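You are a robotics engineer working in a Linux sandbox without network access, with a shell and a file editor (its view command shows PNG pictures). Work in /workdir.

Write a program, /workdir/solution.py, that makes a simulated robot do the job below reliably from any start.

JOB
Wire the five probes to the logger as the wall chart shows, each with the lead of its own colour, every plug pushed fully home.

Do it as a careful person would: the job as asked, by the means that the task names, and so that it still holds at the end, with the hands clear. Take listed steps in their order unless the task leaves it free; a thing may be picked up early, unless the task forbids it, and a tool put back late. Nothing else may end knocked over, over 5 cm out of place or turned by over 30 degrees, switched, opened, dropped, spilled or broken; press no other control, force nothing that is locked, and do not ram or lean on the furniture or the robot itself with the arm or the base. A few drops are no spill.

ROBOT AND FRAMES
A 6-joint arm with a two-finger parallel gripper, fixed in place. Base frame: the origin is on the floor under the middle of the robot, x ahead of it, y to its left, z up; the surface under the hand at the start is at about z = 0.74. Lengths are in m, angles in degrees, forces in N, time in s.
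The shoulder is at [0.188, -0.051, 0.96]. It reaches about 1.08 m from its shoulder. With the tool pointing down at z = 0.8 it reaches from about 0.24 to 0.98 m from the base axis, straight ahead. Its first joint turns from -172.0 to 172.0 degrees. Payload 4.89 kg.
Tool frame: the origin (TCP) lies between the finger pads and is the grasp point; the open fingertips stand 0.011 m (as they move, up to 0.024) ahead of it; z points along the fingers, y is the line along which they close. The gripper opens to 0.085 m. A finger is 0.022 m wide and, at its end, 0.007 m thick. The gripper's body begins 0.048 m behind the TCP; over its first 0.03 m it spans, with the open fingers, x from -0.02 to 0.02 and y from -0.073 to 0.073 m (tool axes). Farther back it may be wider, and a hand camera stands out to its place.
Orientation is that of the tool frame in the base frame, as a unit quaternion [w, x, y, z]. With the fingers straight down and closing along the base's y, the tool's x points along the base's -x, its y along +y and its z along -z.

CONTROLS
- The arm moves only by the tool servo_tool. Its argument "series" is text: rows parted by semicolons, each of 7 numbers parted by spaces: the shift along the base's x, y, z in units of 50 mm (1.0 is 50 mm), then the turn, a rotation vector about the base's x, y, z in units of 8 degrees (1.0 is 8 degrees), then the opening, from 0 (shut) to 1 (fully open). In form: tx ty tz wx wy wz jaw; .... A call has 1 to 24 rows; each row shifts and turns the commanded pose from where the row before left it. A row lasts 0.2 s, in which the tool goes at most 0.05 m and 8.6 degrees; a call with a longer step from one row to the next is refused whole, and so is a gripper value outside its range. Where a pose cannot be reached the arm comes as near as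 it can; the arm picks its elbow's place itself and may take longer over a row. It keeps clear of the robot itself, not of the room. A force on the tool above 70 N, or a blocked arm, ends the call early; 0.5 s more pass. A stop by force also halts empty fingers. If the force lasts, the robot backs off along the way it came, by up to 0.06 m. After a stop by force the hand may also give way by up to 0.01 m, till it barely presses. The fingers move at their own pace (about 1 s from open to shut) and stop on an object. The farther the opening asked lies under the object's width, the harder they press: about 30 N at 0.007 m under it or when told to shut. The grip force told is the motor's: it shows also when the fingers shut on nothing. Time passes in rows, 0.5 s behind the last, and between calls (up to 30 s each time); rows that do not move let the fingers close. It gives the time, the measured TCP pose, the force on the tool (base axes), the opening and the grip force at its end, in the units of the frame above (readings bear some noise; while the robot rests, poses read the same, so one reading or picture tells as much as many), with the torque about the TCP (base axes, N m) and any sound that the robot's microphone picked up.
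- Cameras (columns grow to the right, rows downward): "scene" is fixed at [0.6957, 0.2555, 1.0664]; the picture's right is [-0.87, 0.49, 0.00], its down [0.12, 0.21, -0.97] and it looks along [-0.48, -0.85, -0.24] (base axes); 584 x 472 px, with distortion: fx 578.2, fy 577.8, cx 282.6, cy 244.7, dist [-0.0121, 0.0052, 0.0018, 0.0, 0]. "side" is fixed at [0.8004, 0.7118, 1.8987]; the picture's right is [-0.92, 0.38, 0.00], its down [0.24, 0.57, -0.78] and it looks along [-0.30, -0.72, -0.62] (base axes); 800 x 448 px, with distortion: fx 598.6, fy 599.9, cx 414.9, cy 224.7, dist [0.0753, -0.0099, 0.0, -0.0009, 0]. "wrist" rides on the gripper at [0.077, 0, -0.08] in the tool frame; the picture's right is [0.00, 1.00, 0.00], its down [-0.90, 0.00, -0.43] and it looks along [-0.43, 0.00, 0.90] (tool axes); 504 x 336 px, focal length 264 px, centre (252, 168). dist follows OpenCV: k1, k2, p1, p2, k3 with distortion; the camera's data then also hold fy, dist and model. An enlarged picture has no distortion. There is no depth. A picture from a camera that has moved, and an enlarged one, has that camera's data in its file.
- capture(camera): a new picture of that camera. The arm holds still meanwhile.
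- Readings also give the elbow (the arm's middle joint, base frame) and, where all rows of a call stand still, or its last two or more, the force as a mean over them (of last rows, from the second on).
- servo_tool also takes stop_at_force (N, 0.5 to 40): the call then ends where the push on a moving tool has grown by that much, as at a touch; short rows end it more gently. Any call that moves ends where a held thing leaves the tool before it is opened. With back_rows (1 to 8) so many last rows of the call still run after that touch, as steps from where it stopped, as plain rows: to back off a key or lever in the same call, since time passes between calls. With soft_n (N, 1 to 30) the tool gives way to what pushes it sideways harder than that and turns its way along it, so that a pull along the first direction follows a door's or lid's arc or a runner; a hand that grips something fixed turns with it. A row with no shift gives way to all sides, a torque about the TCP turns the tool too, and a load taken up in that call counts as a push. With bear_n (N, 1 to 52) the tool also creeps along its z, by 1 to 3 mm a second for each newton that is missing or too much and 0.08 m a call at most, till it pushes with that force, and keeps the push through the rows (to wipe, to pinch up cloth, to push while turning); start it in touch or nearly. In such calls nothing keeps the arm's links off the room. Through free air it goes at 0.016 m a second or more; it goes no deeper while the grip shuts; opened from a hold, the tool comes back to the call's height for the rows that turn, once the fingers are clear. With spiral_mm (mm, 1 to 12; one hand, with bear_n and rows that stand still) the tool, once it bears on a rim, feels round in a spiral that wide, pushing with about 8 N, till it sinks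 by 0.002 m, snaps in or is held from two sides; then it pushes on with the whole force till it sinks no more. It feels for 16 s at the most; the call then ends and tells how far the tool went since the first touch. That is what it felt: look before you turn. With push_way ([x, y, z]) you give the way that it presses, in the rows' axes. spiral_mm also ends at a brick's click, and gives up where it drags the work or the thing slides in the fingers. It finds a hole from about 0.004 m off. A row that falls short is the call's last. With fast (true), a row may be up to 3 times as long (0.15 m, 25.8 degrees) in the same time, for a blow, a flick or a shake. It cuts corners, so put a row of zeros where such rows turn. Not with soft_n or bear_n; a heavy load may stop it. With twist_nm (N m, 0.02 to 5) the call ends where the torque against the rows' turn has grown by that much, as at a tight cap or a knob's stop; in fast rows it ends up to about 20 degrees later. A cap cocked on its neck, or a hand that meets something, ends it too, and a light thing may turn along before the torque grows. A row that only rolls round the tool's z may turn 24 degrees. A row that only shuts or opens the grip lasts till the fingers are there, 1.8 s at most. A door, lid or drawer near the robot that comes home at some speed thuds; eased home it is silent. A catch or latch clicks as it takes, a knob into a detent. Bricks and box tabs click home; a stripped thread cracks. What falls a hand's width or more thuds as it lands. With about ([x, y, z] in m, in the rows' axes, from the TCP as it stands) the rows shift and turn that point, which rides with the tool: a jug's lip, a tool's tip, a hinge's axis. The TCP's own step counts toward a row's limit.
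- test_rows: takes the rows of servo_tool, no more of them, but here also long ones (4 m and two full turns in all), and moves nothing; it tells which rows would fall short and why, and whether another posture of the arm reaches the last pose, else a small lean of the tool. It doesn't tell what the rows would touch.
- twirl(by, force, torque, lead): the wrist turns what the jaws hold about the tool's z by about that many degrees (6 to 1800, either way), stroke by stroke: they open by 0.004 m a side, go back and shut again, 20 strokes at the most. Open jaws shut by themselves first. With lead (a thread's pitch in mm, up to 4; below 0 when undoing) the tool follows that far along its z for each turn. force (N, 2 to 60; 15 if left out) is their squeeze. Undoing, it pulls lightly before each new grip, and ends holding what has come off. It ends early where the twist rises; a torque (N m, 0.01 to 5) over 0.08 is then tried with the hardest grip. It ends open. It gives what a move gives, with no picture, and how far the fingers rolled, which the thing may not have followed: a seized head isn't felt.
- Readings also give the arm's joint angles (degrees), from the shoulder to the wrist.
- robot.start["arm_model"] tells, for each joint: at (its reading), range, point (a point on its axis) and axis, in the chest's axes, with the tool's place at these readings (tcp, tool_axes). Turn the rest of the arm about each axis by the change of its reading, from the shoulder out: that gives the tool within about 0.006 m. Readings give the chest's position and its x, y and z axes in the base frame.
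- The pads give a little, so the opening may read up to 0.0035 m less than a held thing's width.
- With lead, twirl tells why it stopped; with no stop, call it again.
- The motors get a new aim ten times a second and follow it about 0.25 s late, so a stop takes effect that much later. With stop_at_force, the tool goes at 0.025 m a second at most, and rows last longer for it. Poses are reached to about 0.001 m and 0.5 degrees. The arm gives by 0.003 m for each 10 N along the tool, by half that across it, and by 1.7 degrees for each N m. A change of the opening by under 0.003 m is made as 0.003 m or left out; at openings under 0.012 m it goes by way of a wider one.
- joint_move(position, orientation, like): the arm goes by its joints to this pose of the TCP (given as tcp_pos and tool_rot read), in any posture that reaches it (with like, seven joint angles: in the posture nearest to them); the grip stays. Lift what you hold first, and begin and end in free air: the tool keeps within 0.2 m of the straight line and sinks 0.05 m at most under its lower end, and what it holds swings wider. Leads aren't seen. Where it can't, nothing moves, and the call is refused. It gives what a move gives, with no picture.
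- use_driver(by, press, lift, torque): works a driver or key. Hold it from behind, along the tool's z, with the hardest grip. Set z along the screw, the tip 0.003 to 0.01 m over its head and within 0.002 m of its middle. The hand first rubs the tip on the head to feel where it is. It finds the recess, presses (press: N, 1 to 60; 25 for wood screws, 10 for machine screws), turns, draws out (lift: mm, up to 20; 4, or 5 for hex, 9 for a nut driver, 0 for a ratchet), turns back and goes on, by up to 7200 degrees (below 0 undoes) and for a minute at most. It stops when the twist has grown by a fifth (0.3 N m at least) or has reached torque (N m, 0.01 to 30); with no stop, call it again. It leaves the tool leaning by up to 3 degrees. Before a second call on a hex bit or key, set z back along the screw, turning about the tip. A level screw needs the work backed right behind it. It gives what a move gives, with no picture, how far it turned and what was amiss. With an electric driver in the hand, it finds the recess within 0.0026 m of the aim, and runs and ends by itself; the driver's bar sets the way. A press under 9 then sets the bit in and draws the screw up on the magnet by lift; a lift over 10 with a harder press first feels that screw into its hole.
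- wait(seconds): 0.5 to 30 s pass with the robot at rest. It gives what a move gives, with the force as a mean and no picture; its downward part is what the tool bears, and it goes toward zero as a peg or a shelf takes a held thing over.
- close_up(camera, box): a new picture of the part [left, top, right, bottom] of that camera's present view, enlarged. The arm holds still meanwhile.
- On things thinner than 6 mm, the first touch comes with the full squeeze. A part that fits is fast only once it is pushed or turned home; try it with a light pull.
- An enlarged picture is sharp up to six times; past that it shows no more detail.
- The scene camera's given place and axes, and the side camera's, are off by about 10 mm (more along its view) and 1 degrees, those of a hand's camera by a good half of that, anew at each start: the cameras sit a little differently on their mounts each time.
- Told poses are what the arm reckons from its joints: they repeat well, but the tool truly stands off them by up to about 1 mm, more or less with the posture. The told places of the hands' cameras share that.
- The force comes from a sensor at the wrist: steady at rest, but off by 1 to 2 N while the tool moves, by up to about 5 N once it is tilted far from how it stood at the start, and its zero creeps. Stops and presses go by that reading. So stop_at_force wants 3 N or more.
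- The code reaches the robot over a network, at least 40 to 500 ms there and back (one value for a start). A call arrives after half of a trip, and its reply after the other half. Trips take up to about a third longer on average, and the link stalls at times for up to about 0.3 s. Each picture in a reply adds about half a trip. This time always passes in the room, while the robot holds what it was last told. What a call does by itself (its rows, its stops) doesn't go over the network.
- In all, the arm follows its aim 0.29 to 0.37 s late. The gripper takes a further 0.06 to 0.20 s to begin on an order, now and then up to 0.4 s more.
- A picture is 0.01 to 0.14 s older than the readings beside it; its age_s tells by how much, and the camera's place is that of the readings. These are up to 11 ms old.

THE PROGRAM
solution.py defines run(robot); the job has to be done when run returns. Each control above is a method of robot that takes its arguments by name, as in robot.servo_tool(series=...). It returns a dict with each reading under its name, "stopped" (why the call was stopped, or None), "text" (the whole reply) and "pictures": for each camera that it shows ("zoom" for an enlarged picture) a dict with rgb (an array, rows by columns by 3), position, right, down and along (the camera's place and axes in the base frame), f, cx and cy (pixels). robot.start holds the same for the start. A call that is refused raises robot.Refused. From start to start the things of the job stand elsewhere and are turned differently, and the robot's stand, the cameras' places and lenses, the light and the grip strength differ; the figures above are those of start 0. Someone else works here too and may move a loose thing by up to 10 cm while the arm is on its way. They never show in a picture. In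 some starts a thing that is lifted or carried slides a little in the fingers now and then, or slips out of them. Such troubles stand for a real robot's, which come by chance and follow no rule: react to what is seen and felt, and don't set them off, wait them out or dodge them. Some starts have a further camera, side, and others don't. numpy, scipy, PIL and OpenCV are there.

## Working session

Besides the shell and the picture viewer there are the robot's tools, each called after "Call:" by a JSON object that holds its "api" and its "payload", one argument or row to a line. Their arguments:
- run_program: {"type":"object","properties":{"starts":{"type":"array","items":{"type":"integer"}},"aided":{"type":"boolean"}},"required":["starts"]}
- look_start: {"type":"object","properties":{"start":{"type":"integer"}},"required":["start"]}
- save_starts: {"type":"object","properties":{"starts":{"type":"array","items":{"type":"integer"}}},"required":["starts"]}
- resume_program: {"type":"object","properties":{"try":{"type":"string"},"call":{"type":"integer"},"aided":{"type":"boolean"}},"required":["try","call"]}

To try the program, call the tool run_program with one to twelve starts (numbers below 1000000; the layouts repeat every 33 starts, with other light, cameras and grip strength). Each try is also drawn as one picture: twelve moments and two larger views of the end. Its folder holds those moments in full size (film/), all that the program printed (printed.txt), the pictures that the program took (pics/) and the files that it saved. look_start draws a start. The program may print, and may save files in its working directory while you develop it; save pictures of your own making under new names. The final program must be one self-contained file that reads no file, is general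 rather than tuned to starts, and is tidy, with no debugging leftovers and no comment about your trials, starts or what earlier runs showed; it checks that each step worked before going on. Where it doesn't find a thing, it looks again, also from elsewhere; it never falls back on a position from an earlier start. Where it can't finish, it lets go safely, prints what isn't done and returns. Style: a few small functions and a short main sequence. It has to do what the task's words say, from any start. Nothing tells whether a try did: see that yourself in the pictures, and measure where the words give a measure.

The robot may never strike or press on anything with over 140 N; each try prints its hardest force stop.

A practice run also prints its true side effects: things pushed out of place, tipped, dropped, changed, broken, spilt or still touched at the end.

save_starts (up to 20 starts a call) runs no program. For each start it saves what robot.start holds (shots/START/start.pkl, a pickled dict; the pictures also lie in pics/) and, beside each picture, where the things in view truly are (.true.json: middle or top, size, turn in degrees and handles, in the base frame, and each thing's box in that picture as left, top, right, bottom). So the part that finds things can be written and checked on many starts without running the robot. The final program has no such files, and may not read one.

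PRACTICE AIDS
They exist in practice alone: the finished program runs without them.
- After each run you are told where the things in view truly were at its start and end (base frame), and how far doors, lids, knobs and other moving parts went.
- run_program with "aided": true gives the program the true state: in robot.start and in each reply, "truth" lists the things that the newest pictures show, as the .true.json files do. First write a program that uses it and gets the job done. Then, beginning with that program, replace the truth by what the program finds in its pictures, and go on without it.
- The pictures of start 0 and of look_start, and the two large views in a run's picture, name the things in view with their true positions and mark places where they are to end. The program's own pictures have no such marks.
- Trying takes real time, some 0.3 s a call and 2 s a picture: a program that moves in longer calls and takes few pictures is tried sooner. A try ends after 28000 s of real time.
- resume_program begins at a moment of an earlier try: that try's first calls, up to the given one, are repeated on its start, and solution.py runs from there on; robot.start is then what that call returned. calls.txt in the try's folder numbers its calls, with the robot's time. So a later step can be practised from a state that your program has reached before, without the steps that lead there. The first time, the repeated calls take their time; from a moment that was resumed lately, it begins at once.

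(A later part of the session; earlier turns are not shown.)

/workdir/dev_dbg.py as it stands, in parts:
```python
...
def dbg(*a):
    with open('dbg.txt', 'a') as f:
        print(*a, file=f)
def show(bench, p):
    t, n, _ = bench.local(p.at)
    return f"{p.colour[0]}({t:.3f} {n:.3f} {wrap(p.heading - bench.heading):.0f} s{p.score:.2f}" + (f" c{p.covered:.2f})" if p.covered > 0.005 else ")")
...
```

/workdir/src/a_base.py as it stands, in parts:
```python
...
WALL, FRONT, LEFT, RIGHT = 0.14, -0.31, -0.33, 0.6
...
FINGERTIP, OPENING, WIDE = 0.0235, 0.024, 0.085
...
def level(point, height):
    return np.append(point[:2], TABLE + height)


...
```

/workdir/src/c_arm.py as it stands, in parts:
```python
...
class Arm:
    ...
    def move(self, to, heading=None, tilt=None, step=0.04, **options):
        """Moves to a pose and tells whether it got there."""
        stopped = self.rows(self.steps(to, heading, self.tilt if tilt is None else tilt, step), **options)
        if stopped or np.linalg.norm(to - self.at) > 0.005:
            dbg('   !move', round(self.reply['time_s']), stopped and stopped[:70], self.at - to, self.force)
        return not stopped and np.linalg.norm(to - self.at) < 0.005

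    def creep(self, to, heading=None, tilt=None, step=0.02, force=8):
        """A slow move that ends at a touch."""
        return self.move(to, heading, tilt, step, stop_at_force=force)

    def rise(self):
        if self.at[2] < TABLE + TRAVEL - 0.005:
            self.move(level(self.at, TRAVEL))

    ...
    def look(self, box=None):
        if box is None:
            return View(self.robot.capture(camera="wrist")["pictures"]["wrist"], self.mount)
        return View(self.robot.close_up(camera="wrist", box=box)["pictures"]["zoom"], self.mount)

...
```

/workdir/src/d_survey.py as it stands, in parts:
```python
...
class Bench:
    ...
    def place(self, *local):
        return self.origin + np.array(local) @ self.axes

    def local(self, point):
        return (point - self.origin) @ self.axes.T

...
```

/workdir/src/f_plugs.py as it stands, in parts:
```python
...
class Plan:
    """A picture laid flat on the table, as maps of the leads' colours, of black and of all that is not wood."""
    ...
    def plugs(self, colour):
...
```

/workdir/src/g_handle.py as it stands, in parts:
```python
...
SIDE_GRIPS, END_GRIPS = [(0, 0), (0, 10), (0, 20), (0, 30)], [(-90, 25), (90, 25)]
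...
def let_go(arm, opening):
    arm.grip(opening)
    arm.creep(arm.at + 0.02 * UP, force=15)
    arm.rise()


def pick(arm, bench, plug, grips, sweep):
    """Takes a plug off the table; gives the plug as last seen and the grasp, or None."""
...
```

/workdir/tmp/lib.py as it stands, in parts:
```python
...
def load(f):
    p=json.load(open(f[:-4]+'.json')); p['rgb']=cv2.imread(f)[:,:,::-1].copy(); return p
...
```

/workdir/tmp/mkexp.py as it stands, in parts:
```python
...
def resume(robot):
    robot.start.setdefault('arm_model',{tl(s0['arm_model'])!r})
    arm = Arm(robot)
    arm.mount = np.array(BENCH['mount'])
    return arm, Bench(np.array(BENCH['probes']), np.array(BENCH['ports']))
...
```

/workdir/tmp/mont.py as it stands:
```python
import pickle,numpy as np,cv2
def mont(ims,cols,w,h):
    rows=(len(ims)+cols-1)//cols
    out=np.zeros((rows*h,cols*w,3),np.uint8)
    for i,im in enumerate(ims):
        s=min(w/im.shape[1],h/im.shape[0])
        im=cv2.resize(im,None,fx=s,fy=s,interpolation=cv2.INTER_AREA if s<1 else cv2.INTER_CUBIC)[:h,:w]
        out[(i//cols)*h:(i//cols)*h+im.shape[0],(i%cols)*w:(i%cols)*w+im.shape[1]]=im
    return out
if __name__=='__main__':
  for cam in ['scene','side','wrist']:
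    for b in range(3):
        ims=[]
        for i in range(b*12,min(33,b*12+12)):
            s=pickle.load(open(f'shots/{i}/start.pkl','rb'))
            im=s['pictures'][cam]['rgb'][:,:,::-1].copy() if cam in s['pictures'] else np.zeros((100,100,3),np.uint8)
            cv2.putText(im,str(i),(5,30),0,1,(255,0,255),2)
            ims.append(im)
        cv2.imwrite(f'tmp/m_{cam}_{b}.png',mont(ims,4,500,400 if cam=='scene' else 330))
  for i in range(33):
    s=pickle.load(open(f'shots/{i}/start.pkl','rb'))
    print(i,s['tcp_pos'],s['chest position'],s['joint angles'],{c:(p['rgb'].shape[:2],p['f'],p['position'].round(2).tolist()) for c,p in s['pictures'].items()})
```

```bash
cd /workdir && cat src/b_rough.py src/d_survey.py src/e_chart.py dev_dbg.py build.sh tmp/show.py tmp/scanpics.py tmp/mkexp.py; ls runs | tail -20; nproc; free -g
```

```text
def find_probe_row(view, res=0.004):
    """The middle of the probes' tops, the heading of their sockets and a score from 0 to 1."""
    span = np.arange(-1.1, 1.1, res)
    ground = grid(UP * (TABLE + 0.085), way(0), way(90), span, span)
    ab = chroma(view.rgb)
    tops = [cv2.blur(view.sample(ground, colour_share(ab, c)), (7, 7)) for c in CHROMA]
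    spots = []
    for top in tops:
        rows, cols = np.nonzero(top[::2, ::2] > 0.5)
        spots.append(ground[rows * 2, cols * 2])
    best = (None, None, 0.0)
    if not all(len(s) for s in spots):
        return best
    for heading in range(0, 360, 3):
        ahead, right = way(heading), way(heading - 90)
        first = spots[0][spots[0] @ ahead > 0]
        if not len(first):
            continue

        def seen(k, shift):
            at = (first + k * PITCH * right + shift * ahead)[:, 1::-1].T
            return ndimage.map_coordinates(tops[k], (at - span[0]) / res, order=1)

        fits = np.array([(seen(k, -0.008) + seen(k, 0.008)) / 2 - (seen(k, -0.06) + seen(k, 0.06)) / 2 for k in range(4)])
        score = (fits.mean(0) + fits.min(0)) / 2
        if score.max() > best[2]:
            best = (first[score.argmax()] + 2 * PITCH * right, heading, score.max())
    return best


def find_probes(arm):
    """The rough middle of the probes' sockets and the heading into them, confirmed by the wrist camera."""
    guesses = sorted((find_probe_row(View(p)) for p in arm.robot.start["pictures"].values()), key=lambda g: -g[2])
    sweep = [(arm.hub * [1, 1, 0] + 0.62 * way(h) + UP * (TABLE + 0.085), h) for h in (-45, -75, -15, 15, 45)]
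    for middle, heading in [g[:2] for g in guesses if g[2] > 0.45] + sweep:
        ahead = way(heading)
        arm.move(arm.at + ahead * np.clip((middle - arm.at) @ ahead - 0.2, 0, 0.15))
        arm.aim(middle, heading, 12, 0.36)
        middle, heading, score = find_probe_row(arm.look())
        if score > 0.7:
            return middle * [1, 1, 0] - 0.025 * way(heading) + UP * (TABLE + PROBE_HOLE), wrap(heading)
    raise Failure("the probes were not found")


def dark_discs(view, middle, right, wide, high, res=0.0002):
    """Pixels of the things that look like a socket's hole on an upright face, best first."""
    face = grid(middle, right, -UP, np.arange(-wide, wide, res), np.arange(-high, high, res))
    half = round(0.0044 / res)
    disc = (np.hypot(*np.mgrid[-half:half + 1, -half:half + 1]) * res > 0.0022).astype(np.float32)
    match = cv2.matchTemplate(view.sample(face).max(2).astype(np.float32), disc, cv2.TM_CCOEFF_NORMED)
    peaks = np.argwhere(((match == ndimage.maximum_filter(match, half)) & (match > 0.75))[1:-1, 1:-1]) + 1
    found = []
    for row, col in sorted(peaks, key=lambda p: -match[tuple(p)]):
        down, across = (0.5 * (a - c) / (a - 2 * b + c - 1e-9) for a, b, c in (match[row - 1:row + 2, col], match[row, col - 1:col + 2]))
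        found.append(view.project(face[row + half, col + half] + res * (across * right - down * UP)))
    return np.reshape(found, (-1, 2))


def socket_row(middle, heading):
    return middle + np.arange(-2, 3)[:, None] * PITCH * way(heading - 90)


def match_row(view, guess, heading):
    """The middle and heading of the row of five holes near guess, or None."""
    spots = view.meet(dark_discs(view, guess, way(heading - 90), 0.19, 0.035, 0.0004), guess, UP)
    best, most = None, 3.0
    for a, b in itertools.permutations(spots, 2):
        gaps, across = round(np.linalg.norm(b - a) / PITCH), heading_of(b - a) + 90
        if gaps in (3, 4) and abs(wrap(across - heading)) < 8:
            for first in range(5 - gaps):
                middle = (a + b) / 2 + (2 - first - gaps / 2) * PITCH * way(across - 90)
                misses = np.linalg.norm(socket_row(middle, across)[:, None] - spots, axis=2).min(1)
                count = np.clip(1.5 - misses / 0.004, 0, 1).sum() - 3 * np.linalg.norm(middle - guess)
                if count > most:
                    best, most = (middle, across), count
    return best


def survey_row(arm, guesses, heading):
    """Finds a row of sockets near one of the guesses and takes pictures of it from several sides."""
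    for guess in guesses:
        arm.aim(guess, heading, 30, 0.26)
        first = arm.look([84, 56, 420, 280])
        row = match_row(first, guess, heading)
        if row:
            pictures = [first.picture]
            for turn, tilt, distance, below in ((30, 20, 0.22, 5), (0, 0, 0.2, 22), (-30, 20, 0.22, 5)):
                arm.aim(row[0], row[1] + turn, tilt, distance, below)
                top = round(84 + 264 * np.tan(np.radians(below)) * 0.75)
                pictures.append(arm.look([126, top, 378, top + 168]).picture)
            return np.append(*row), pictures
    raise Failure("a row of sockets was not found")


def adjust(rows, pictures):
    """Fits both rows of sockets and the wrist camera's mount to the holes in all the pictures."""
    def holes(x, k):
        return socket_row(x[4 * k:4 * k + 3], x[4 * k + 3])

    def errors(x):
        views = {(k, i): View(p, x[8:]) for k in (0, 1) for i, p in enumerate(pictures[k])}
        misses = [(views[k, i].project(holes(x, k)[j]) - pixel) * 0.22 / views[k, i].f for k, i, j, pixel in seen]
        return np.append(np.array(misses) / 0.0002, x[8:] / ([0.006] * 3 + [0.01] * 3))

    x = np.concatenate([*rows, np.zeros(6)])
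    for window in (0.016, 0.009, 0.007):
        seen = [(k, i, j, pixel) for k in (0, 1) for i, p in enumerate(pictures[k]) for j, hole in enumerate(holes(x, k))
                for pixel in dark_discs(View(p, x[8:]), hole, way(x[4 * k + 3] - 90), window, window)[:1]]
        fit = least_squares(errors, x, loss="soft_l1", x_scale="jac")
        x = fit.x
    good = np.sum(np.abs(fit.fun[:-6]).reshape(-1, 2).max(1) < 3)
    return holes(x, 0), holes(x, 1), x[8:], good


def survey(arm):
    """The bench's frame and its ten sockets; calibrates the wrist camera on the way."""
    for _ in range(3):
        middle, heading = find_probes(arm)
        probes, probe_pictures = survey_row(arm, [middle], heading)
        beside = probes[:3] + UP * (PORT_HOLE - PROBE_HOLE)
        ports, port_pictures = survey_row(arm, [beside + t * way(probes[3] - 90) for t in (0.29, 0.38, -0.29)], probes[3])
        probes, ports, mount, good = adjust([probes, ports], [probe_pictures, port_pictures])
        if good >= 22:
            arm.mount = mount
            return Bench(probes, ports)
    raise Failure("the sockets could not be measured")


class Bench:
    """Places by how far they lie right of the middle probe, behind the sockets' faces and above the table."""

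    def __init__(self, probes, ports):
        self.probes, self.ports = probes, ports
        self.heading = heading_of(probes[4] - probes[0] + ports[4] - ports[0]) + 90
        self.origin = probes[2] * [1, 1, 0] + TABLE * UP
        self.right, self.ahead = way(self.heading - 90), way(self.heading)
        self.axes = np.array([self.right, self.ahead, UP])
        self.filled = []

    def place(self, *local):
        return self.origin + np.array(local) @ self.axes

    def local(self, point):
        return (point - self.origin) @ self.axes.T

    def gap(self, points):
        """The least distance from the points to the devices, the wall and the plugs that are in."""
        logger = self.local(self.ports[2])[0]
        boxes = [((-0.125, 0, 0), (0.125, 0.08, 0.09)), ((logger - 0.118, 0, 0), (logger + 0.118, 0.08, 0.067)), ((-9, WALL, 0), (9, 9, 9))]
        boxes += [(self.local(s.at) - (0.007, 0.04, 0.007), self.local(s.at) + (0.007, 0, 0.007)) for s in self.filled]
        local = self.local(points)
        return min(np.linalg.norm(local - np.clip(local, low, high), axis=-1).min() for low, high in boxes)

    def hides(self, point, eye):
        """Whether a device or a plug that is in stands between the eye and a point."""
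        return self.gap(np.linspace(point, eye, 150)) < 0.001


def read_digit(view, bench, start, res=0.0003):
    """The digit that ends the text in the box right of start, or None if it is unclear."""
    box = view.sample(grid(start, bench.right, -UP, np.arange(0.004, 0.1, res), np.arange(-0.012, 0.012, res)))
    grey = cv2.GaussianBlur(box.mean(2), (0, 0), 1)
    paper, ink = np.percentile(grey, [75, 4])
    labels, _ = ndimage.label(grey < (paper + ink) / 2)
    glyphs = [(rows, cols) for rows, cols in ndimage.find_objects(labels)
              if 0.01 < (rows.stop - rows.start) * res < 0.02 and (cols.stop - cols.start) * res > 0.006]
    if not glyphs:
        return None
    glyph = cv2.resize(paper - grey[max(glyphs, key=lambda g: g[1].start)], (24, 32), interpolation=cv2.INTER_AREA)
    likeness = {}
    for digit, stroke in DIGITS.items():
        drawn = cv2.polylines(np.zeros((32, 24)), [np.int32(np.reshape(stroke, (-1, 2)) * (1.9, 2.7) + 2.5)], False, 1, 5)
        likeness[digit] = np.corrcoef(cv2.GaussianBlur(drawn, (0, 0), 1.5).ravel(), glyph.ravel())[0, 1]
    second, best = sorted(likeness, key=likeness.get)[-2:]
    return best if likeness[best] > max(0.6, likeness[second] + 0.08) else None


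def chart_lines(view, bench, res=0.001):
    """Where each coloured line of the chart ends on the right."""
    wall = grid(bench.place(0, WALL, 0), bench.right, UP, np.arange(-0.25, 0.55, res), np.arange(0.55, 0.11, -res))
    ab = chroma(view.rgb)
    ends = {}
    for colour in CHROMA:
        labels, _ = ndimage.label(view.sample(wall, colour_share(ab, colour, np.median(ab, (0, 1)))) > 0.3, np.ones((3, 3)))
        rows, cols = np.nonzero(labels == np.bincount(labels.ravel(), labels.ravel() > 0).argmax())
        if 0.15 < np.ptp(cols) * res < 0.5:
            ends[colour] = wall[round(rows[cols > cols.max() - 15].mean()), cols.max()]
    return ends


def read_chart(arm, bench):
    """The logger's port for each colour; white takes the one that the coloured lines leave."""
    for across, turn, distance in ((0.15, -15, 0.4), (0.18, -5, 0.38), (0.12, -25, 0.46), (0.15, -15, 0.5)):
        arm.aim(bench.place(across, WALL, 0.29), bench.heading + turn, 48, distance, -7)
        view, ports = arm.look([84, 0, 420, 224]), {}
        wide = View(dict(view.picture, f=view.f / 1.5, cx=252, cy=168), arm.mount)
        for colour, end in chart_lines(view, bench).items():
            col, row = np.clip(wide.project(end + 0.05 * bench.right), (48, 32), (456, 304)).round()
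            ports[colour] = read_digit(arm.look([col - 48, row - 32, col + 48, row + 32]), bench, end)
        left = set(DIGITS) - set(ports.values())
        if len(left) == 1:
            return dict(ports, white=left.pop())
    raise Failure("the chart could not be read")


np.set_printoptions(precision=4, suppress=True, linewidth=220, legacy='1.25')
DEV = {}
def dbg(*a):
    with open('dbg.txt', 'a') as f:
        print(*a, file=f)
def show(bench, p):
    t, n, _ = bench.local(p.at)
    return f"{p.colour[0]}({t:.3f} {n:.3f} {wrap(p.heading - bench.heading):.0f} s{p.score:.2f}" + (f" c{p.covered:.2f})" if p.covered > 0.005 else ")")
def dev_bench(arm, bench):
    import pickle
    DEV['bench'] = bench
    pickle.dump(dict(probes=bench.probes, ports=bench.ports, mount=arm.mount), open('bench.pkl', 'wb'))
def dev_look(arm, tag):
    if 'truth' not in arm.robot.start:
        return
    r = arm.robot.close_up(camera='wrist', box=[189, 168, 315, 294])
    ps = [t for t in r['truth'] if 'plug' in t['name']]
    if ps:
        t = min(ps, key=lambda t: np.linalg.norm(t['centre'] - arm.at - arm.axes @ [0, 0, 0.02]))
        dbg('  hand', tag, (arm.axes.T @ (t['centre'] - arm.at) * 1000).round(1), t.get('tilt'), round(arm.tilt))
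cd /workdir && cat src/*.py dev_dbg.py > solution.py && python3 -c "import solution"
import sys,re
d=sys.argv[1]; a=int(sys.argv[2]) if len(sys.argv)>2 else 0; b=int(sys.argv[3]) if len(sys.argv)>3 else 999
cyc=[];
for l in open(d+'/dbg.txt'):
    l=re.sub(r'\s+',' ',l.strip()).replace("'","").replace('[ ','[').replace(' ]',']').replace('stopped in row ','r').replace('the force on the tool changed by as much as was ask','F').replace('it sank and bears again, or is held from t','sank')
    l=re.sub(r'(\d\.\d)\d+(?=[ \]])',lambda m:m.group(0) if abs(float(m.group(0)))<0.1 else m.group(1),l) if l.startswith(('push','spiral')) else l
    if l.startswith('SCAN') or not cyc: cyc.append([])
    cyc[-1].append(l)
for i,c in enumerate(cyc):
    if not a<=i<=b: continue
    ok=any(l.startswith('push True') for l in c) and not any(l.startswith(('out','set','haul')) or 'sweep' in l for l in c) and sum(l.startswith('!move') for l in c)<=1
    if ok and len(sys.argv)<=2:
        print(i,c[0].split('[')[0],*[l[5:] for l in c if l.startswith('PICK')],'OK',*[l[5:] for l in c if l.startswith('hand before')],*[l[:32] for l in c if l.startswith('spiral')])
    else: print(i,' | '.join(c if len(sys.argv)>2 else [c[0].split('[')[0]]+c[1:]))
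# scanpics.py run stop cycles... : scan pictures (rectified) nearest a stop
from lib import *
d='/workdir/runs/'+sys.argv[1]; b,m=bench_of(d)
fs=[f for f in pics(d,'wrist') if abs(json.load(open(f[:-4]+'.json'))['position'][2]-1.134)<0.006]
ims=[]
for a in sys.argv[2:]:
    k,st=a.split(':') if ':' in a else (a,1)
    g=sorted(fs[3*int(k):3*int(k)+3],key=lambda f:b.local(np.array(json.load(open(f[:-4]+'.json'))['position']))[0])
    im=np.ascontiguousarray(load(g[int(st)])['rgb'][::-1,::-1]); im=np.clip(im*(130/np.median(im.max(2))),0,255).astype(np.uint8)
    cv2.putText(im,a,(3,330),0,0.5,(255,0,255),1); ims.append(im)
save(ims,3)
import sys,pickle,glob,re,numpy as np
run,main=sys.argv[1],sys.argv[2]
b=pickle.load(open(f'/workdir/runs/{run}/bench.pkl','rb'))
start=int(run.split('start')[1])
s0=pickle.load(open(f'/workdir/shots/{start%33}/start.pkl','rb'))
src=''.join(open(f).read() for f in sorted(glob.glob('/workdir/src/*.py')))+open('/workdir/dev_dbg.py').read()
tl=lambda d:{k:np.asarray(v).tolist() for k,v in d.items()}
src+=f"""
BENCH={tl(b)!r}
def resume(robot):
    robot.start.setdefault('arm_model',{tl(s0['arm_model'])!r})
    arm = Arm(robot)
    arm.mount = np.array(BENCH['mount'])
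    return arm, Bench(np.array(BENCH['probes']), np.array(BENCH['ports']))
"""+open(main).read()
open('/workdir/solution.py','w').write(src)
015_start6
015_start7
015_start8
015_start9
016_start30
017_start18
017_start30
018_start0
018_start13
018_start21
018_start7
019_start13
020_start7
021_start7
022_start7
023_start13
024_start0
024_start21
024_start5
024_start7
2
               total        used        free      shared  buff/cache   available
Mem:               3           0           3           0           0           3
Swap:              0           0           0
```

View /workdir/start0/pics/000_side.png

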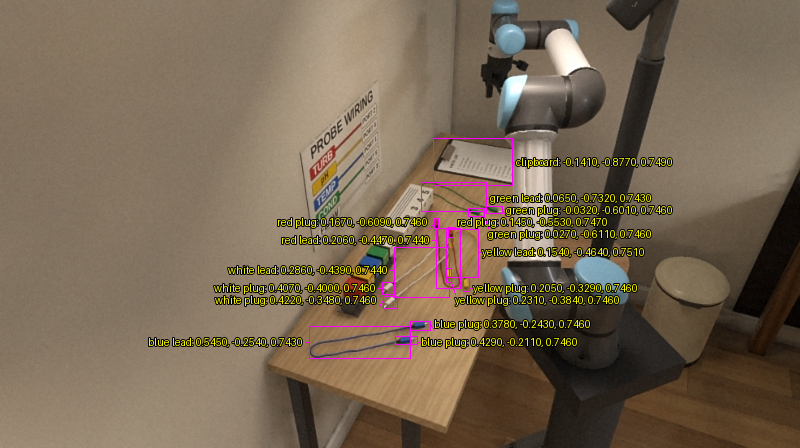

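```bash
cd /workdir && ls runs/024_start0 runs/024_start0/film; for s in 0 21; do python3 tmp/show.py runs/024_start$s | cut -c1-330; echo; done; cat tmp/lib.py
```

```text
runs/024_start0:
bench.pkl
calls.txt
dbg.txt
film
film.png
pics
printed.txt
solution.py

runs/024_start0/film:
00_0s.png
01_24s.png
02_64s.png
03_89s.png
04_113s.png
05_170s.png
06_212s.png
07_299s.png
08_383s.png
09_479s.png
10_679s.png
11_751s.png
0 SCAN 33  | PICK w(-0.048 -0.050 73 s0.92) -> None | style (-90, 25) | closer [w(-0.044 -0.048 69 s0.83), w(0.005 -0.021 63 s0.77 c0.01)] | grip 46 0.0279 [0.6 0. 0.9] | set down [-0.05 -0.115 0.0075]
1 SCAN 64  | PICK w(0.000 -0.023 70 s0.89) -> None | style (-90, 25) | closer [w(0.004 -0.022 67 s0.84)]
2 SCAN 76  | PICK r(0.315 -0.048 -63 s0.85) -> None | style (0, 20) | closer [r(0.293 -0.104 -65 s0.94), r(0.318 -0.047 -65 s0.94)]
3 SCAN 88  | PICK w(0.003 -0.022 65 s0.74) -> None | style None
4 SCAN 96  | PICK r(0.317 -0.046 -64 s0.87) -> None | style (0, 30) | closer [r(0.318 -0.048 -66 s0.92), r(0.295 -0.103 -65 s0.38)] | grip 113 sweep 0.0129 [-0.3 0.2 0.2] | set down [0.37 -0.16 0.0075]
5 SCAN 136  | PICK w(0.000 -0.023 69 s0.90) -> None | style (-90, 25) | closer [w(0.004 -0.022 68 s0.84)]
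6 SCAN 148  y(0.094 -0.216 118 s0.86) -> the yellow probe OK before [-2.9 -0. 20.6] 90 0 spiral 4.4 [-0.5 11.1 0.1] sank 
7 SCAN 199  | PICK y(0.101 -0.158 135 s0.66 c0.27) -> port 4 | style (0, 0) | closer [y(0.099 -0.160 136 s0.65 c0.28)] | grip 219 sweep 0.0082 [0.2 0.2 0.8]
8 SCAN 233  | PICK y(0.083 -0.176 140 s0.75 c0.19) -> port 4 | style (0, 0) | closer [y(0.081 -0.177 140 s0.73 c0.27), y(0.110 -0.154 -61 s0.40 c0.09)] | grip 250 sweep 0.0129 [0.7 -0.1 1.] | hand held [-13.8 -0.3 14.2] 82 0 | hand before [-13.9 1. 13.3] 82 0 | !move 271 r2: Fe [-0.004 0.0034 -0.0005] [-1. 1.3 0.] | spiral 11.2 
9 SCAN 301  b(-0.092 -0.153 -144 s0.85) -> the blue probe OK before [-2.1 0.3 21.3] 91 0 spiral 4.3 [-0.6 12.0 0.1] sank 
10 SCAN 349  b(-0.152 -0.143 -134 s0.85) -> port 1 OK before [-1.6 0.5 20.5] 90 0 spiral 5.9 [-0.6 12.6 0.2] sank 
11 SCAN 410  | PICK w(0.000 -0.023 67 s0.85) -> None | style None
12 SCAN 417  g(0.418 -0.143 175 s0.89) -> port 5 OK before [-2.6 0.6 20.7] 90 0 spiral 5.1 [-0.7 11.4 0.4] sank 
13 SCAN 472  g(0.453 -0.192 173 s0.90) -> the green probe OK before [-0.1 0.6 23.7] 90 10 spiral 4.2 [-0.6 12.5 0.4] sank 
14 SCAN 534  | PICK y(0.362 -0.108 -33 s0.70) -> port 4 | style (-90, 25) | closer [y(0.360 -0.108 -28 s0.71), y(0.342 -0.140 151 s0.47 c0.22)] | grip 550 0.0286 [0.1 0.9 4.6] | set down [0.405 -0.13 0.0075]
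15 SCAN 570  | PICK r(0.328 -0.101 -75 s0.88) -> the red probe | style (0, 0) | closer [r(0.328 -0.103 -77 s0.93), r(0.358 -0.153 -121 s0.42 c0.01), r(0.291 -0.114 113 s0.37 c0.05)] | grip 588 sweep 0.0129 [0.1 0.4 0.5] | hand held [-0.5 0.5 21.9] 90 0 | hand before [-1.8 0.1 21.6] 91 0 | spiral 5.4 [-0.6 12.8 0.0523] sank None 
16 SCAN 633  | PICK r(0.229 -0.127 -105 s0.90) -> port 2 | style (0, 0) | closer [r(0.227 -0.128 -105 s0.89)] | grip 646 0.0133 [0.5 0.2 0.2] | hand held [-2.6 0.2 21.4] 88 0 | hand before [-2.7 -0.1 21.5] 87 0 | spiral 5.5 [-0.6 9.7 0.8] sank None | !move 669 r9: Fe [-0.0141 0.0147 -0.0004] [1.7 -1. -2.] | push False [-0.5 -2.3
17 SCAN 685  | PICK y(0.202 -0.029 -3 s0.74 c0.02) -> None | style None
18 SCAN 692  | PICK w(0.003 -0.022 62 s0.58 c0.11) -> None | style None
19 SCAN 700  | PICK w(0.001 -0.024 67 s0.84) -> None | style None
20 SCAN 707  | PICK y(0.202 -0.028 -3 s0.75 c0.02) -> None | style None
21 SCAN 715  | PICK w(0.003 -0.022 63 s0.58 c0.11) -> None | style None
22 SCAN 722  | PICK w(0.001 -0.024 67 s0.88) -> None | style None
23 SCAN 730  | PICK y(0.202 -0.028 -3 s0.74 c0.02) -> None | style None
24 SCAN 737  | PICK w(0.003 -0.022 62 s0.58 c0.12) -> None | style None
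25 SCAN 744  | PICK y(-0.074 -0.027 178 s0.46 c0.02) -> None | style None | out the yellow probe -0.2 1.33 | out the blue probe -0.2 1.04 | out the green probe -0.2 0.89 | out the red probe -0.4 1.18 | out port 1 0.0 0.97 | out port 5 -0.2 1.07 | out port 2 2.0 1.12

0 SCAN 38  | PICK r(0.395 -0.047 -69 s0.83) -> None | style (0, 30) | closer [r(0.398 -0.047 -72 s0.91), r(0.369 -0.099 -72 s0.62)]
1 SCAN 52  | PICK y(0.116 -0.020 108 s0.72 c0.01) -> None | style (-90, 25) | closer [y(0.084 -0.071 107 s0.76), y(0.118 -0.023 112 s0.68 c0.09), y(0.151 -0.006 -62 s0.40), y(0.121 -0.059 -69 s0.38 c0.08)] | grip 69 0.0 [-0.5 -0.4 0.2]
2 SCAN 82  | PICK r(0.394 -0.048 -69 s0.80) -> None | style (0, 30) | closer [r(0.398 -0.047 -72 s0.91), r(0.368 -0.099 -73 s0.70)]
3 SCAN 97  | PICK y(0.107 -0.022 107 s0.64 c0.08) -> None | style (-90, 25) | closer [y(0.085 -0.072 108 s0.75), y(0.109 -0.024 109 s0.68 c0.09), y(0.143 -0.010 -68 s0.42), y(0.122 -0.064 -84 s0.36 c0.10)] | grip 111 0.0 [-2.1 -2.3 5.7]
4 SCAN 125  | PICK r(0.396 -0.048 -71 s0.85) -> None | style (90, 25) | closer [r(0.364 -0.100 -72 s0.83), r(0.396 -0.050 -76 s0.75)] | grip 144 0.028 [-0.8 -1. 0.7] | set down [0.42 -0.115 0.0075] | !move 155 None [0.0191 -0.0092 0.] [-0.3 -0.9 0.4] | !move 161 None [0.0001 0. -0.0669] [-0.6 -1.2 0.2] | !move 162 None [0. -0.00
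5 SCAN 171  | PICK y(0.099 -0.016 94 s0.67) -> None | style (-90, 25) | closer [y(0.085 -0.071 103 s0.79), y(0.101 -0.020 101 s0.70 c0.11), y(0.137 -0.010 -77 s0.41)] | grip 187 0.028 [-0.5 -1.1 0.9] | set down [0.09 -0.115 0.0075]
6 SCAN 209  | PICK w(-0.007 -0.076 113 s0.88) -> port 3 | style (0, 0) | closer [w(-0.008 -0.077 115 s0.97), w(-0.033 -0.133 114 s0.93)] | grip 227 0.0128 [0.1 -0.3 0.2] | hand held [-2.3 0.4 21.8] 89 0 | hand before [-1.4 0.3 22.1] 90 0 | spiral 5.4 [0.7 12.2 0.2] sank None | !move 259 r9: Fe [-0.0138 0.0135 0.0002] [-2.3 3.2 0
7 SCAN 275  w(-0.032 -0.131 115 s0.90) -> the white probe OK before [-0.6 0.4 21.] 90 0 spiral 4.2 [0.9 11.6 0.3] sank N
8 SCAN 330  | PICK y(0.086 -0.075 74 s0.51 c0.12) -> None | style (-90, 25) | closer [y(0.097 -0.096 74 s0.73), y(0.086 -0.071 67 s0.67 c0.04)] | grip 346 0.028 [-2. -0.4 1.3] | set down [0.06 -0.175 0.0075] | !move 353 r4: Fe [0.0018 -0.0039 0.0009] [-1.5 -0.8 -0.7]
9 SCAN 369  | PICK b(-0.136 -0.257 164 s0.88) -> the blue probe | style (0, 0) | closer [b(-0.165 -0.203 167 s0.97), b(-0.135 -0.257 166 s0.91)] | grip 386 0.0128 [-0.3 0. 1.2] | hand held [-2. -0.1 21.2] 90 0 | hand before [-1.2 0.4 21.9] 90 0 | spiral 4.3 [0.8 11.6 0.5] sank None | !move 412 r9: Fe [-0.0139 0.0138 0.0004] [-3.
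10 SCAN 430  | PICK b(-0.162 -0.206 136 s0.77) -> port 1 | style (0, 0) | closer [b(-0.163 -0.206 133 s0.95)] | grip 446 0.0132 [-0.2 -0.7 0.1] | hand held [-2.8 0.2 21.2] 90 0 | hand before [-1.8 -0.3 22.6] 90 0 | spiral 4.5 [0.8 12.2 0.4] sank None | !move 480 r9: Fe [-0.0134 0.0132 0.0001] [-2.8 3.9 2.8] | push False [0.0739 
11 SCAN 497  g(0.541 -0.169 157 s0.89) -> port 5 OK before [-2.9 -0.2 20.9] 90 0 spiral 4.4 [0.7 11.2 -0.0397] sa
12 SCAN 559  | PICK g(0.547 -0.224 -135 s0.91) -> the green probe | style (0, 20) | closer [g(0.547 -0.225 -137 s0.91)] | grip 578 0.0132 [-0.4 0.4 0.3] | hand held [2. -0.8 23.5] 89 20 | hand before [1.4 -0.3 23.4] 89 20 | spiral 4.0 [1.0 10.2 0.3] sank None | !move 614 r8: Fe [-0.0152 0.015 0.0003] [-3.8 2.8 2.6] | push False 
13 SCAN 631  | PICK y(0.121 -0.145 61 s0.74 c0.07) -> port 4 | style (-90, 25) | closer [y(0.122 -0.140 60 s0.54 c0.07), y(0.056 -0.158 98 s0.49 c0.11), y(0.155 -0.158 -117 s0.45 c0.45)] | !move 645 r3: Fe [-0.0007 -0.0002 0.0037] [-0.8 -0.3 2.4]
14 SCAN 659  | PICK r(0.411 -0.096 -73 s0.86) -> port 2 | style (0, 0) | closer [r(0.413 -0.096 -74 s0.94), r(0.366 -0.100 -72 s0.78), r(0.332 -0.115 117 s0.48)] | grip 676 0.0128 [-0.6 -0.1 -0.3] | hand held [-3.2 0.6 21.9] 90 0 | hand before [-3.9 0.4 22.7] 89 0 | spiral 4.6 [0.7 10.1 0.3] sank None | !move 703 r9: Fe [-0.0152
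15 SCAN 720  | PICK r(0.364 -0.100 -70 s0.83) -> the red probe | style (0, 0) | closer [r(0.367 -0.099 -72 s0.95)] | grip 738 0.0132 [-0.2 -0.5 -0.3] | hand held [-2.9 -0.2 20.9] 90 0 | hand before [-2.7 -0.4 21.2] 90 0 | spiral 5.3 [0.7 10.1 0.2] sank None | !move 773 r10: F [-0.0132 0.0124 -0.0006] [5. -5.5 -3.9] | push False 
16 SCAN 789  | PICK y(0.104 -0.121 66 s0.55) -> the yellow probe | style (0, 0) | closer [y(0.102 -0.120 67 s0.75), y(0.041 -0.142 98 s0.56 c0.18), y(0.138 -0.134 -108 s0.44 c0.04), y(0.077 -0.135 -73 s0.38 c0.16)] | !move 802 r3: Fe [0. 0.0002 0.0036] [0. -0.1 2.1]
17 SCAN 815  | PICK y(0.105 -0.119 63 s0.68) -> the yellow probe | style (0, 0) | closer [y(0.103 -0.117 63 s0.80 c0.01), y(0.041 -0.135 91 s0.64 c0.13), y(0.138 -0.133 -110 s0.48 c0.06)] | !move 831 r1: Fe [0.0036 0.001 -0.0002] [-0.9 -0.6 5.5]
18 SCAN 844  | PICK y(0.090 -0.105 64 s0.64) -> the yellow probe | style (-90, 25) | closer [y(0.035 -0.115 22 s0.57 c0.50), y(0.086 -0.106 -21 s0.55 c0.17), y(0.130 -0.120 -84 s0.52)]
19 SCAN 858  | PICK y(0.091 -0.105 62 s0.67) -> the yellow probe | style (0, 0) | closer [y(0.089 -0.105 64 s0.81), y(0.029 -0.118 87 s0.65 c0.27), y(0.126 -0.119 -106 s0.53 c0.13)] | !move 870 r3: Fe [0.0005 -0.0004 0.003] [-1. -0.4 2.7]
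20 SCAN 884  | PICK y(0.093 -0.105 59 s0.70) -> the yellow probe | style (0, 0) | closer [y(0.091 -0.103 60 s0.79), y(0.029 -0.117 86 s0.66 c0.16), y(0.126 -0.119 -108 s0.54 c0.15)] | grip 902 sweep 0.0032 [-1.4 0.4 4.4]
21 SCAN 916  | PICK y(0.064 -0.084 50 s0.63 c0.07) -> None | style (-90, 25) | closer [y(0.100 -0.109 -99 s0.53 c0.05), y(0.025 -0.097 84 s0.52 c0.11), y(0.069 -0.082 47 s0.48 c0.02), y(0.073 -0.099 -112 s0.46 c0.42)] | grip 933 0.0024 [-0.9 -3.3 2.5]
22 SCAN 946  | PICK y(0.082 -0.085 36 s0.82) -> port 4 | style (0, 0) | closer [y(0.082 -0.084 36 s0.85), y(0.018 -0.106 88 s0.47 c0.18), y(0.104 -0.114 -141 s0.38 c0.31)] | grip 962 0.0172 [-0.5 -0.7 -0.1]
23 SCAN 975  | PICK y(0.082 -0.085 37 s0.83) -> port 4 | style (0, 0) | closer [y(0.080 -0.084 38 s0.85), y(0.019 -0.106 88 s0.45 c0.20), y(0.105 -0.115 -137 s0.37 c0.32)] | grip 991 0.0168 [-0.8 -0.5 -0.5]
24 SCAN 1005  | PICK y(0.079 -0.086 39 s0.80) -> port 4 | style (-90, 25) | closer [y(0.083 -0.085 28 s0.70 c0.03), y(0.021 -0.106 90 s0.65 c0.12), y(0.121 -0.117 -84 s0.49)]
25 SCAN 1019  | PICK y(0.080 -0.087 39 s0.81) -> port 4 | style (0, 0) | closer [y(0.080 -0.086 39 s0.86), y(0.018 -0.106 90 s0.47 c0.19), y(0.106 -0.115 -134 s0.39 c0.31)] | grip 1035 0.0132 [-0.1 -0.8 0.1] | hand held [-3.4 -0.2 20.9] 87 0 | hand before [-2.6 0.6 20.8] 88 0 | spiral 7.6 [0.7 9.9 0.6] sank None | !move 1068 r9:

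import sys,json,glob,pickle,os,cv2,numpy as np
sys.path.insert(0,'/workdir/tmp')
from mont import mont
np.set_printoptions(precision=4,suppress=True,linewidth=220)
src=''.join(open(f).read() for f in sorted(glob.glob('/workdir/src/*.py')))
exec(src)
def dbg(*a): pass
def load(f):
    p=json.load(open(f[:-4]+'.json')); p['rgb']=cv2.imread(f)[:,:,::-1].copy(); return p
def bench_of(d):
    b=pickle.load(open(d+'/bench.pkl','rb')); return Bench(b['probes'],b['ports']),b['mount']
def pics(d,kind): return sorted(glob.glob(f'{d}/pics/*_{kind}.png'))
def save(ims,cols,name='a',w=None,h=None):
    cv2.imwrite(f'/workdir/tmp/{name}.png',mont([np.ascontiguousarray(i[:,:,::-1]) for i in ims],cols,w or ims[0].shape[1],h or ims[0].shape[0]))
SURV=[d for d in sorted(glob.glob('/workdir/runs/01[25]_*')) if os.path.exists(d+'/bench.pkl')]
```

```bash
cd /workdir && python3 tmp/scanpics.py 024_start0 0 1 5 7 9 12 14 17 25 && cp tmp/a.png tmp/a0.png && python3 tmp/scanpics.py 024_start21 0 2 6 8 9 13 16 20 25
```

```text
(no output)
```

View /workdir/tmp/a0.png

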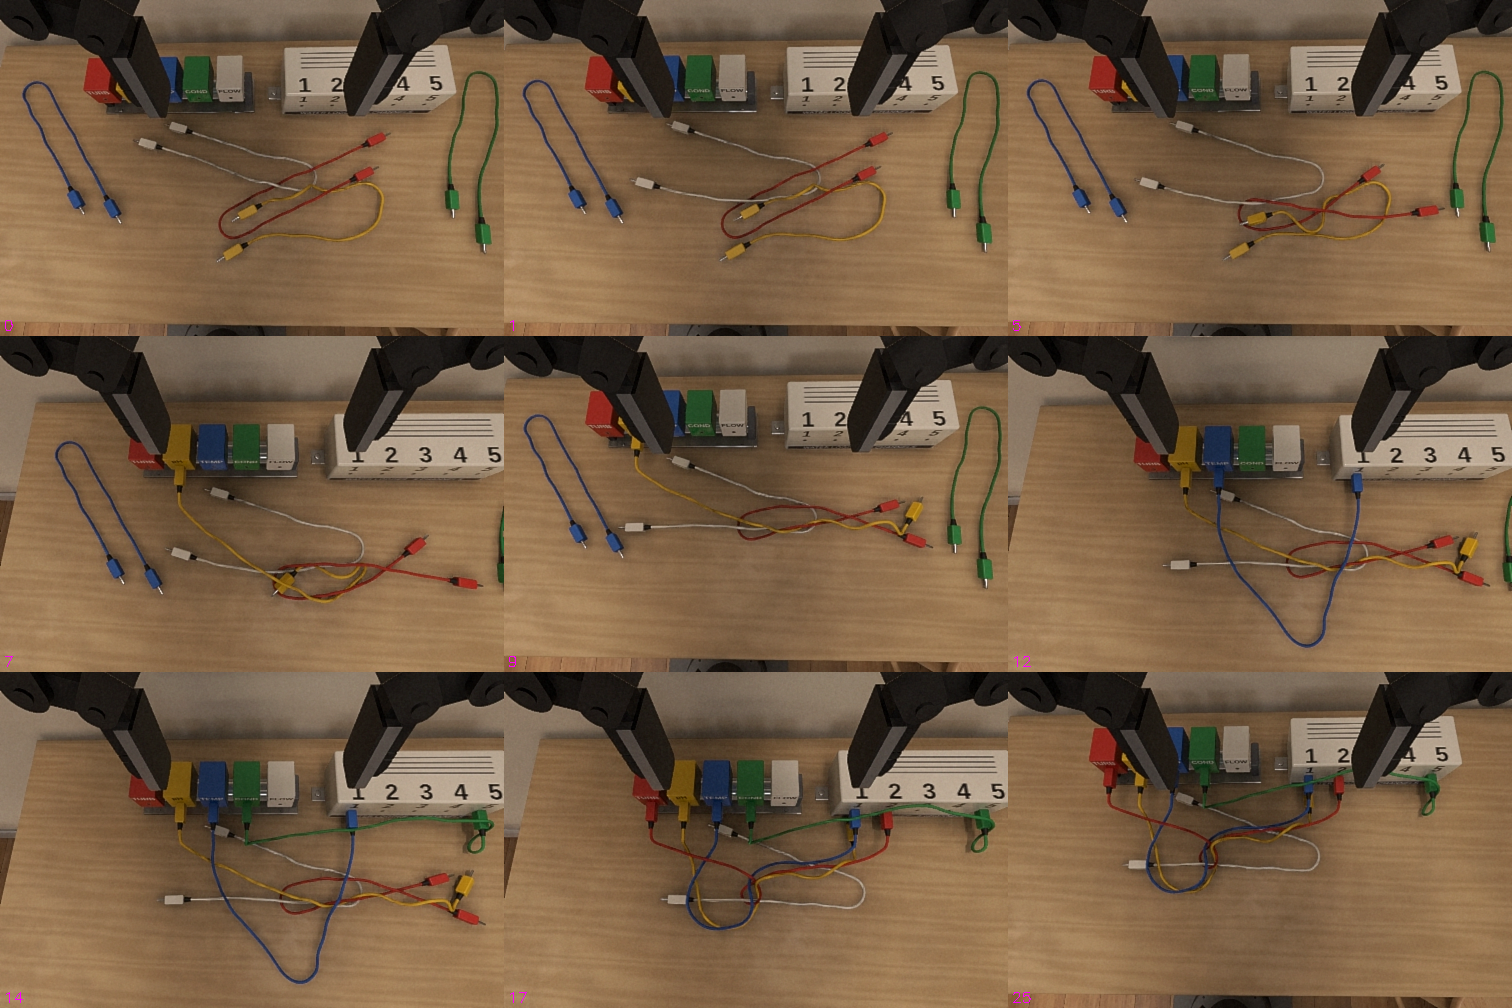

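View /workdir/tmp/a.png

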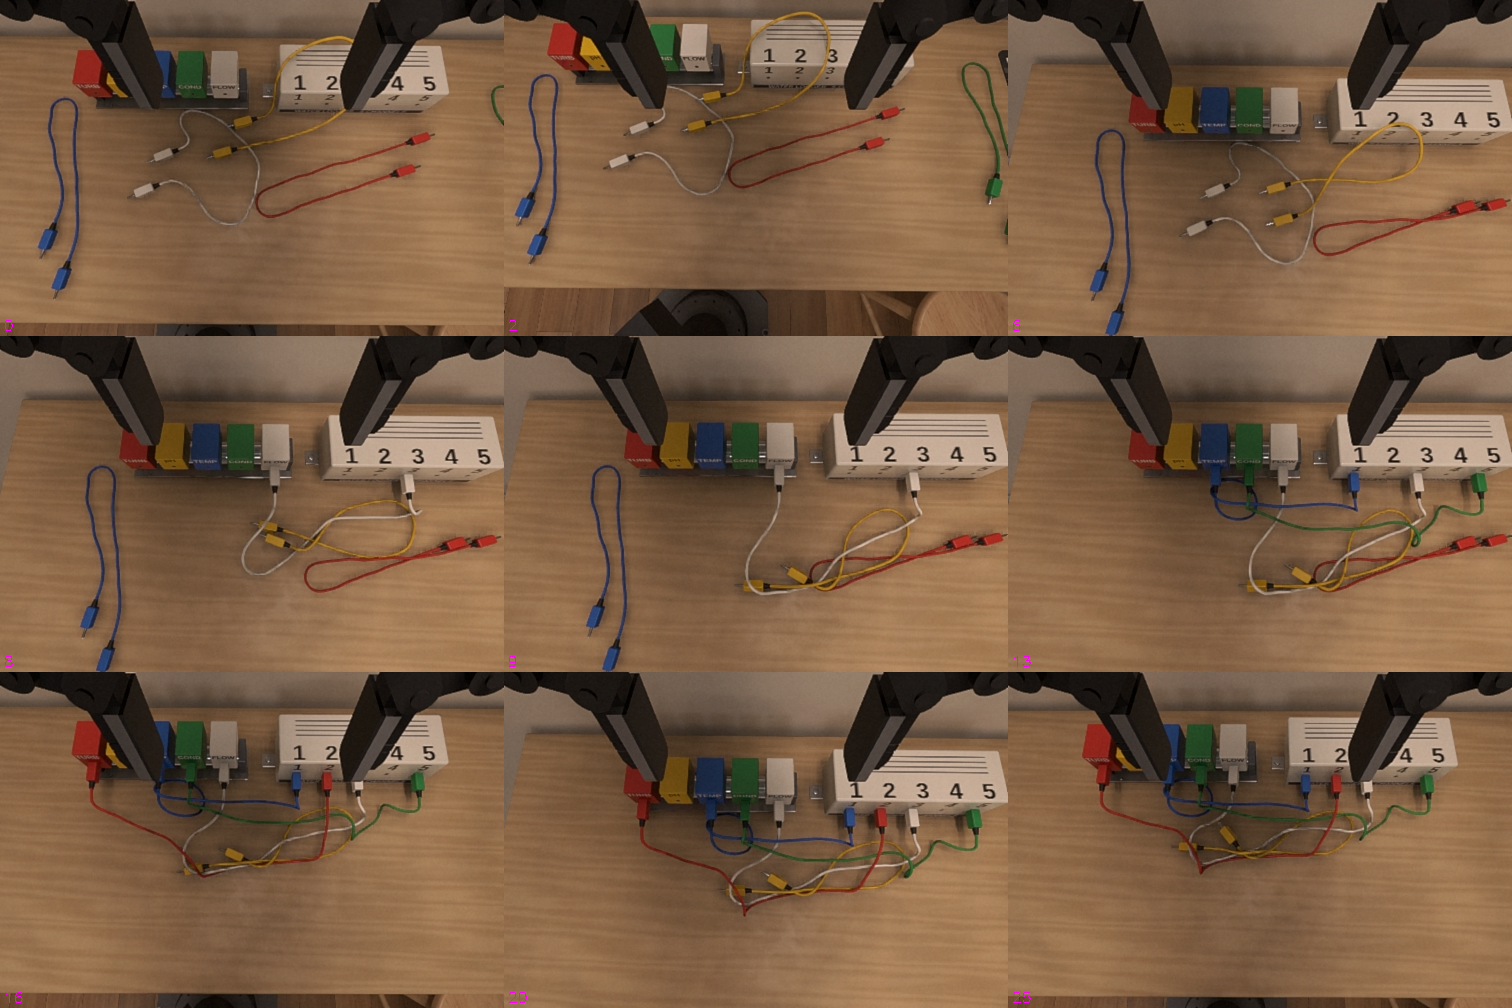

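```bash
cd /workdir && sed -n 28,60p runs/024_start0/calls.txt | cut -c1-110; wc -l runs/024_start*/calls.txt; cat tmp/m.py tmp/last.sh; ls tmp; python3 - <<'E'
import pickle,numpy as np
s=pickle.load(open('shots/0/start.pkl','rb'))
print(s['arm_model'])
E
```

```text
28 30.4 s servo_tool
29 30.5 s capture
30 33.1 s servo_tool
31 33.2 s capture
32 34.2 s test_rows
33 34.4 s test_rows
34 37.7 s servo_tool
35 37.8 s capture
36 38.9 s servo_tool
37 43.0 s servo_tool
38 44.4 s servo_tool
39 45.7 s servo_tool
40 45.9 s test_rows
41 48.0 s servo_tool
42 50.7 s servo_tool
43 52.8 s servo_tool
44 54.1 s servo_tool
45 55.7 s servo_tool
46 56.8 s servo_tool
47 58.9 s servo_tool
48 59.0 s capture
49 61.4 s servo_tool
50 61.5 s capture
51 64.0 s servo_tool
52 64.1 s capture
53 65.2 s test_rows
54 65.4 s test_rows
55 68.5 s servo_tool
56 68.7 s capture
57 71.1 s servo_tool
58 71.2 s capture
59 73.7 s servo_tool
60 73.8 s capture
  461 runs/024_start0/calls.txt
  612 runs/024_start21/calls.txt
  408 runs/024_start5/calls.txt
  429 runs/024_start7/calls.txt
 1910 total
import sys,cv2,glob
sys.path.insert(0,'/workdir/tmp')
from mont import mont
# usage: m.py out cols w h files...
out,cols,w,h=sys.argv[1],int(sys.argv[2]),int(sys.argv[3]),int(sys.argv[4])
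ims=[]
for f in sys.argv[5:]:
    im=cv2.imread(f)
    cv2.putText(im,f.split('/')[-1][:-4],(3,14),0,0.5,(255,0,255),1)
    ims.append(im)
cv2.imwrite(out,mont(ims,cols,w,h))
d=$(ls -d /workdir/runs/* | tail -1); echo $d; python3 /workdir/tmp/m.py /workdir/tmp/a.png ${1:-4} 504 336 $(ls $d/pics/*.png | grep -v 000_)
a.png
a0.png
b.png
e1.py
exp_head.py
geo.py
last.sh
layouts.py
layouts2.py
lib.py
m.py
m_scene_0.png
m_scene_1.png
m_scene_2.png
m_side_0.png
m_side_1.png
m_side_2.png
m_wrist_0.png
m_wrist_1.png
m_wrist_2.png
main_push.py
main_survey.py
mkexp.py
mont.py
scanpics.py
show.py
show.sh
sol.py
t1.py
t10.py
t11.py
t12.py
t13.py
t14.py
t2.py
t3.py
t4.py
t5.py
t6.py
t7.py
t8.py
t9.py
{'at': [-111.79, 41.7, 0.0, 48.16, 89.82, 90.0, -111.74], 'range': [[-170.0, 170.0], [-95.0, 112.0], [0.0, 0.0], [2.0, 164.0], [-66.0, 273.0], [-170.0, 170.0], [-175.0, 175.0]], 'point': [[0.06, 0.0, 0.0], [0.1881, -0.0512, 0.0], [0.1881, -0.0512, 0.0], [-0.0385, -0.2651, 0.3173], [-0.184, -0.6291, 0.3183], [-0.066, -0.6763, 0.3183], [-0.1031, -0.7691, 0.2182]], 'axis': [[0.0, 0.0, 1.0], [0.9286, -0.3712, 0.0], [0.0, 0.0, 0.0], [0.9286, -0.3712, 0.0], [-0.9286, 0.3712, 0.0], [0.3712, 0.9286, 0.0006], [0.0002, 0.0006, -1.0]], 'slides': [False, False, False, False, False, False, False], 'tcp': [-0.1031, -0.769, 0.0761], 'tool_axes': [[-1.0, 0.0008, -0.0002], [0.0008, 1.0, 0.0006], [0.0002, 0.0006, -1.0]]}
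```

```bash
cd /workdir && sed -n 22,27p runs/024_start0/calls.txt && cat > tmp/e2.py <<'E'
def snap(arm):
    arm.robot.capture(camera='side')
def over(arm, bench):
    arm.rise(); arm.opening = WIDE
    arm.move(bench.place(0.13, -0.125, 0.3), bench.heading, -12)
    return Plan(arm.look(), bench, (-0.2, 0.5), (FRONT - 0.03, WALL - 0.02), 0.001)
def truth(arm, bench, r):
    dbg('  T', [(t['name'][0], bench.local(np.array(t['centre'])).round(3).tolist()) for t in r['truth'] if 'plug' in t['name']])
def run(robot):
    arm, bench = resume(robot)
    for colour, spot in (('yellow', (0.15, -0.22)), ('red', (0.35, -0.2)), ('white', (0.0, -0.2))):
        plan = over(arm, bench)
        ps = plan.plugs(colour)[:2]
        plug = min(ps, key=lambda p: bench.local(p.at)[1])
        dbg('PICK', show(bench, plug))
        held = pick(arm, bench, plug, SIDE_GRIPS + END_GRIPS, False)
        if not held:
            continue
        grasp, tip = held
        here = bench.local(arm.at)
        for h in (0.2, 0.35, 0.48, 0.58):
            f = min(1, h / 0.35)
            to = bench.place(*(here[:2] * (1 - f) + f * np.array(spot)), h)
            ok = arm.creep(to, None, 0, force=6)
            dbg(' lift', h, ok, round(arm.reply['time_s']), arm.force, arm.width)
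            truth(arm, bench, robot.capture(camera='side'))
        arm.creep(bench.place(*spot, 0.5))
        truth(arm, bench, robot.capture(camera='side'))
        arm.creep(bench.place(spot[0], spot[1] + 0.03, 0.42))
        truth(arm, bench, robot.capture(camera='side'))
        arm.creep(bench.place(spot[0] - 0.15, -0.1, 0.25))
        truth(arm, bench, robot.capture(camera='side'))
        arm.creep(bench.place(spot[0] - 0.22, -0.12, 0.03))
        truth(arm, bench, robot.capture(camera='side'))
        arm.creep(level(arm.at, 0.028))
        let_go(arm, grasp.opening)
    over(arm, bench)
E
python3 tmp/mkexp.py 024_start0 tmp/e2.py
```

```text
22 24.7 s close_up
23 24.9 s close_up
24 25.1 s close_up
25 25.2 s close_up
26 27.8 s servo_tool
27 27.9 s capture
```

Call:
{"api": "resume_program", "payload": {
  "try": "024_start0",
  "call": 25,
  "aided": true
}}

```text
start 0: the program ran to its end; ended at 245 s after 94 calls; force stops 0; side effects: none; picture: runs/025_start0/film.png
truly, at the start (base frame, m): red lead middle [0.206, -0.447, 0.744]; red plug middle [0.167, -0.609, 0.746], turned 84.0 degrees; red plug middle [0.145, -0.553, 0.747], turned 70.0 degrees; yellow lead middle [0.154, -0.464, 0.751]; yellow plug middle [0.205, -0.329, 0.746], turned -56.0 degrees; yellow plug middle [0.231, -0.384, 0.746], turned -39.0 degrees; blue lead middle [0.545, -0.254, 0.743]; blue plug middle [0.378, -0.243, 0.746], turned 171.0 degrees; blue plug middle [0.429, -0.211, 0.746], turned 143.0 degrees; green lead middle [0.065, -0.732, 0.743]; green plug middle [-0.032, -0.601, 0.746], turned 139.0 degrees; green plug middle [0.027, -0.611, 0.746], turned 109.0 degrees; white lead middle [0.286, -0.439, 0.744]; white plug middle [0.422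, -0.348, 0.746], turned 87.0 degrees; white plug middle [0.407, -0.4, 0.746], turned 99.0 degrees; clipboard middle [-0.141, -0.877, 0.749], turned -131.0 degrees
truly, at the end (base frame, m): red lead middle [0.198, -0.389, 0.748]; red plug middle [0.02, -0.442, 0.746], turned 3.0 degrees; red plug middle [0.242, -0.45, 0.748], turned -169.0 degrees; yellow lead middle [0.197, -0.347, 0.747]; yellow plug middle [0.388, -0.278, 0.748], turned -150.0 degrees; yellow plug middle [0.152, -0.513, 0.746], turned -171.0 degrees; blue lead middle [0.545, -0.254, 0.743]; blue plug middle [0.378, -0.243, 0.746], turned 166.0 degrees; blue plug middle [0.429, -0.211, 0.746], turned 158.0 degrees; green lead middle [0.065, -0.732, 0.743]; green plug middle [-0.032, -0.601, 0.746], turned 139.0 degrees; green plug middle [0.027, -0.611, 0.746], turned 109.0 degrees; white lead middle [0.349, -0.351, 0.749]; white plug middle [0.493, -0.176, 0.747], turned 52.0 degrees; white plug middle [0.186, -0.318, 0.747], turned -160.0 degrees
```

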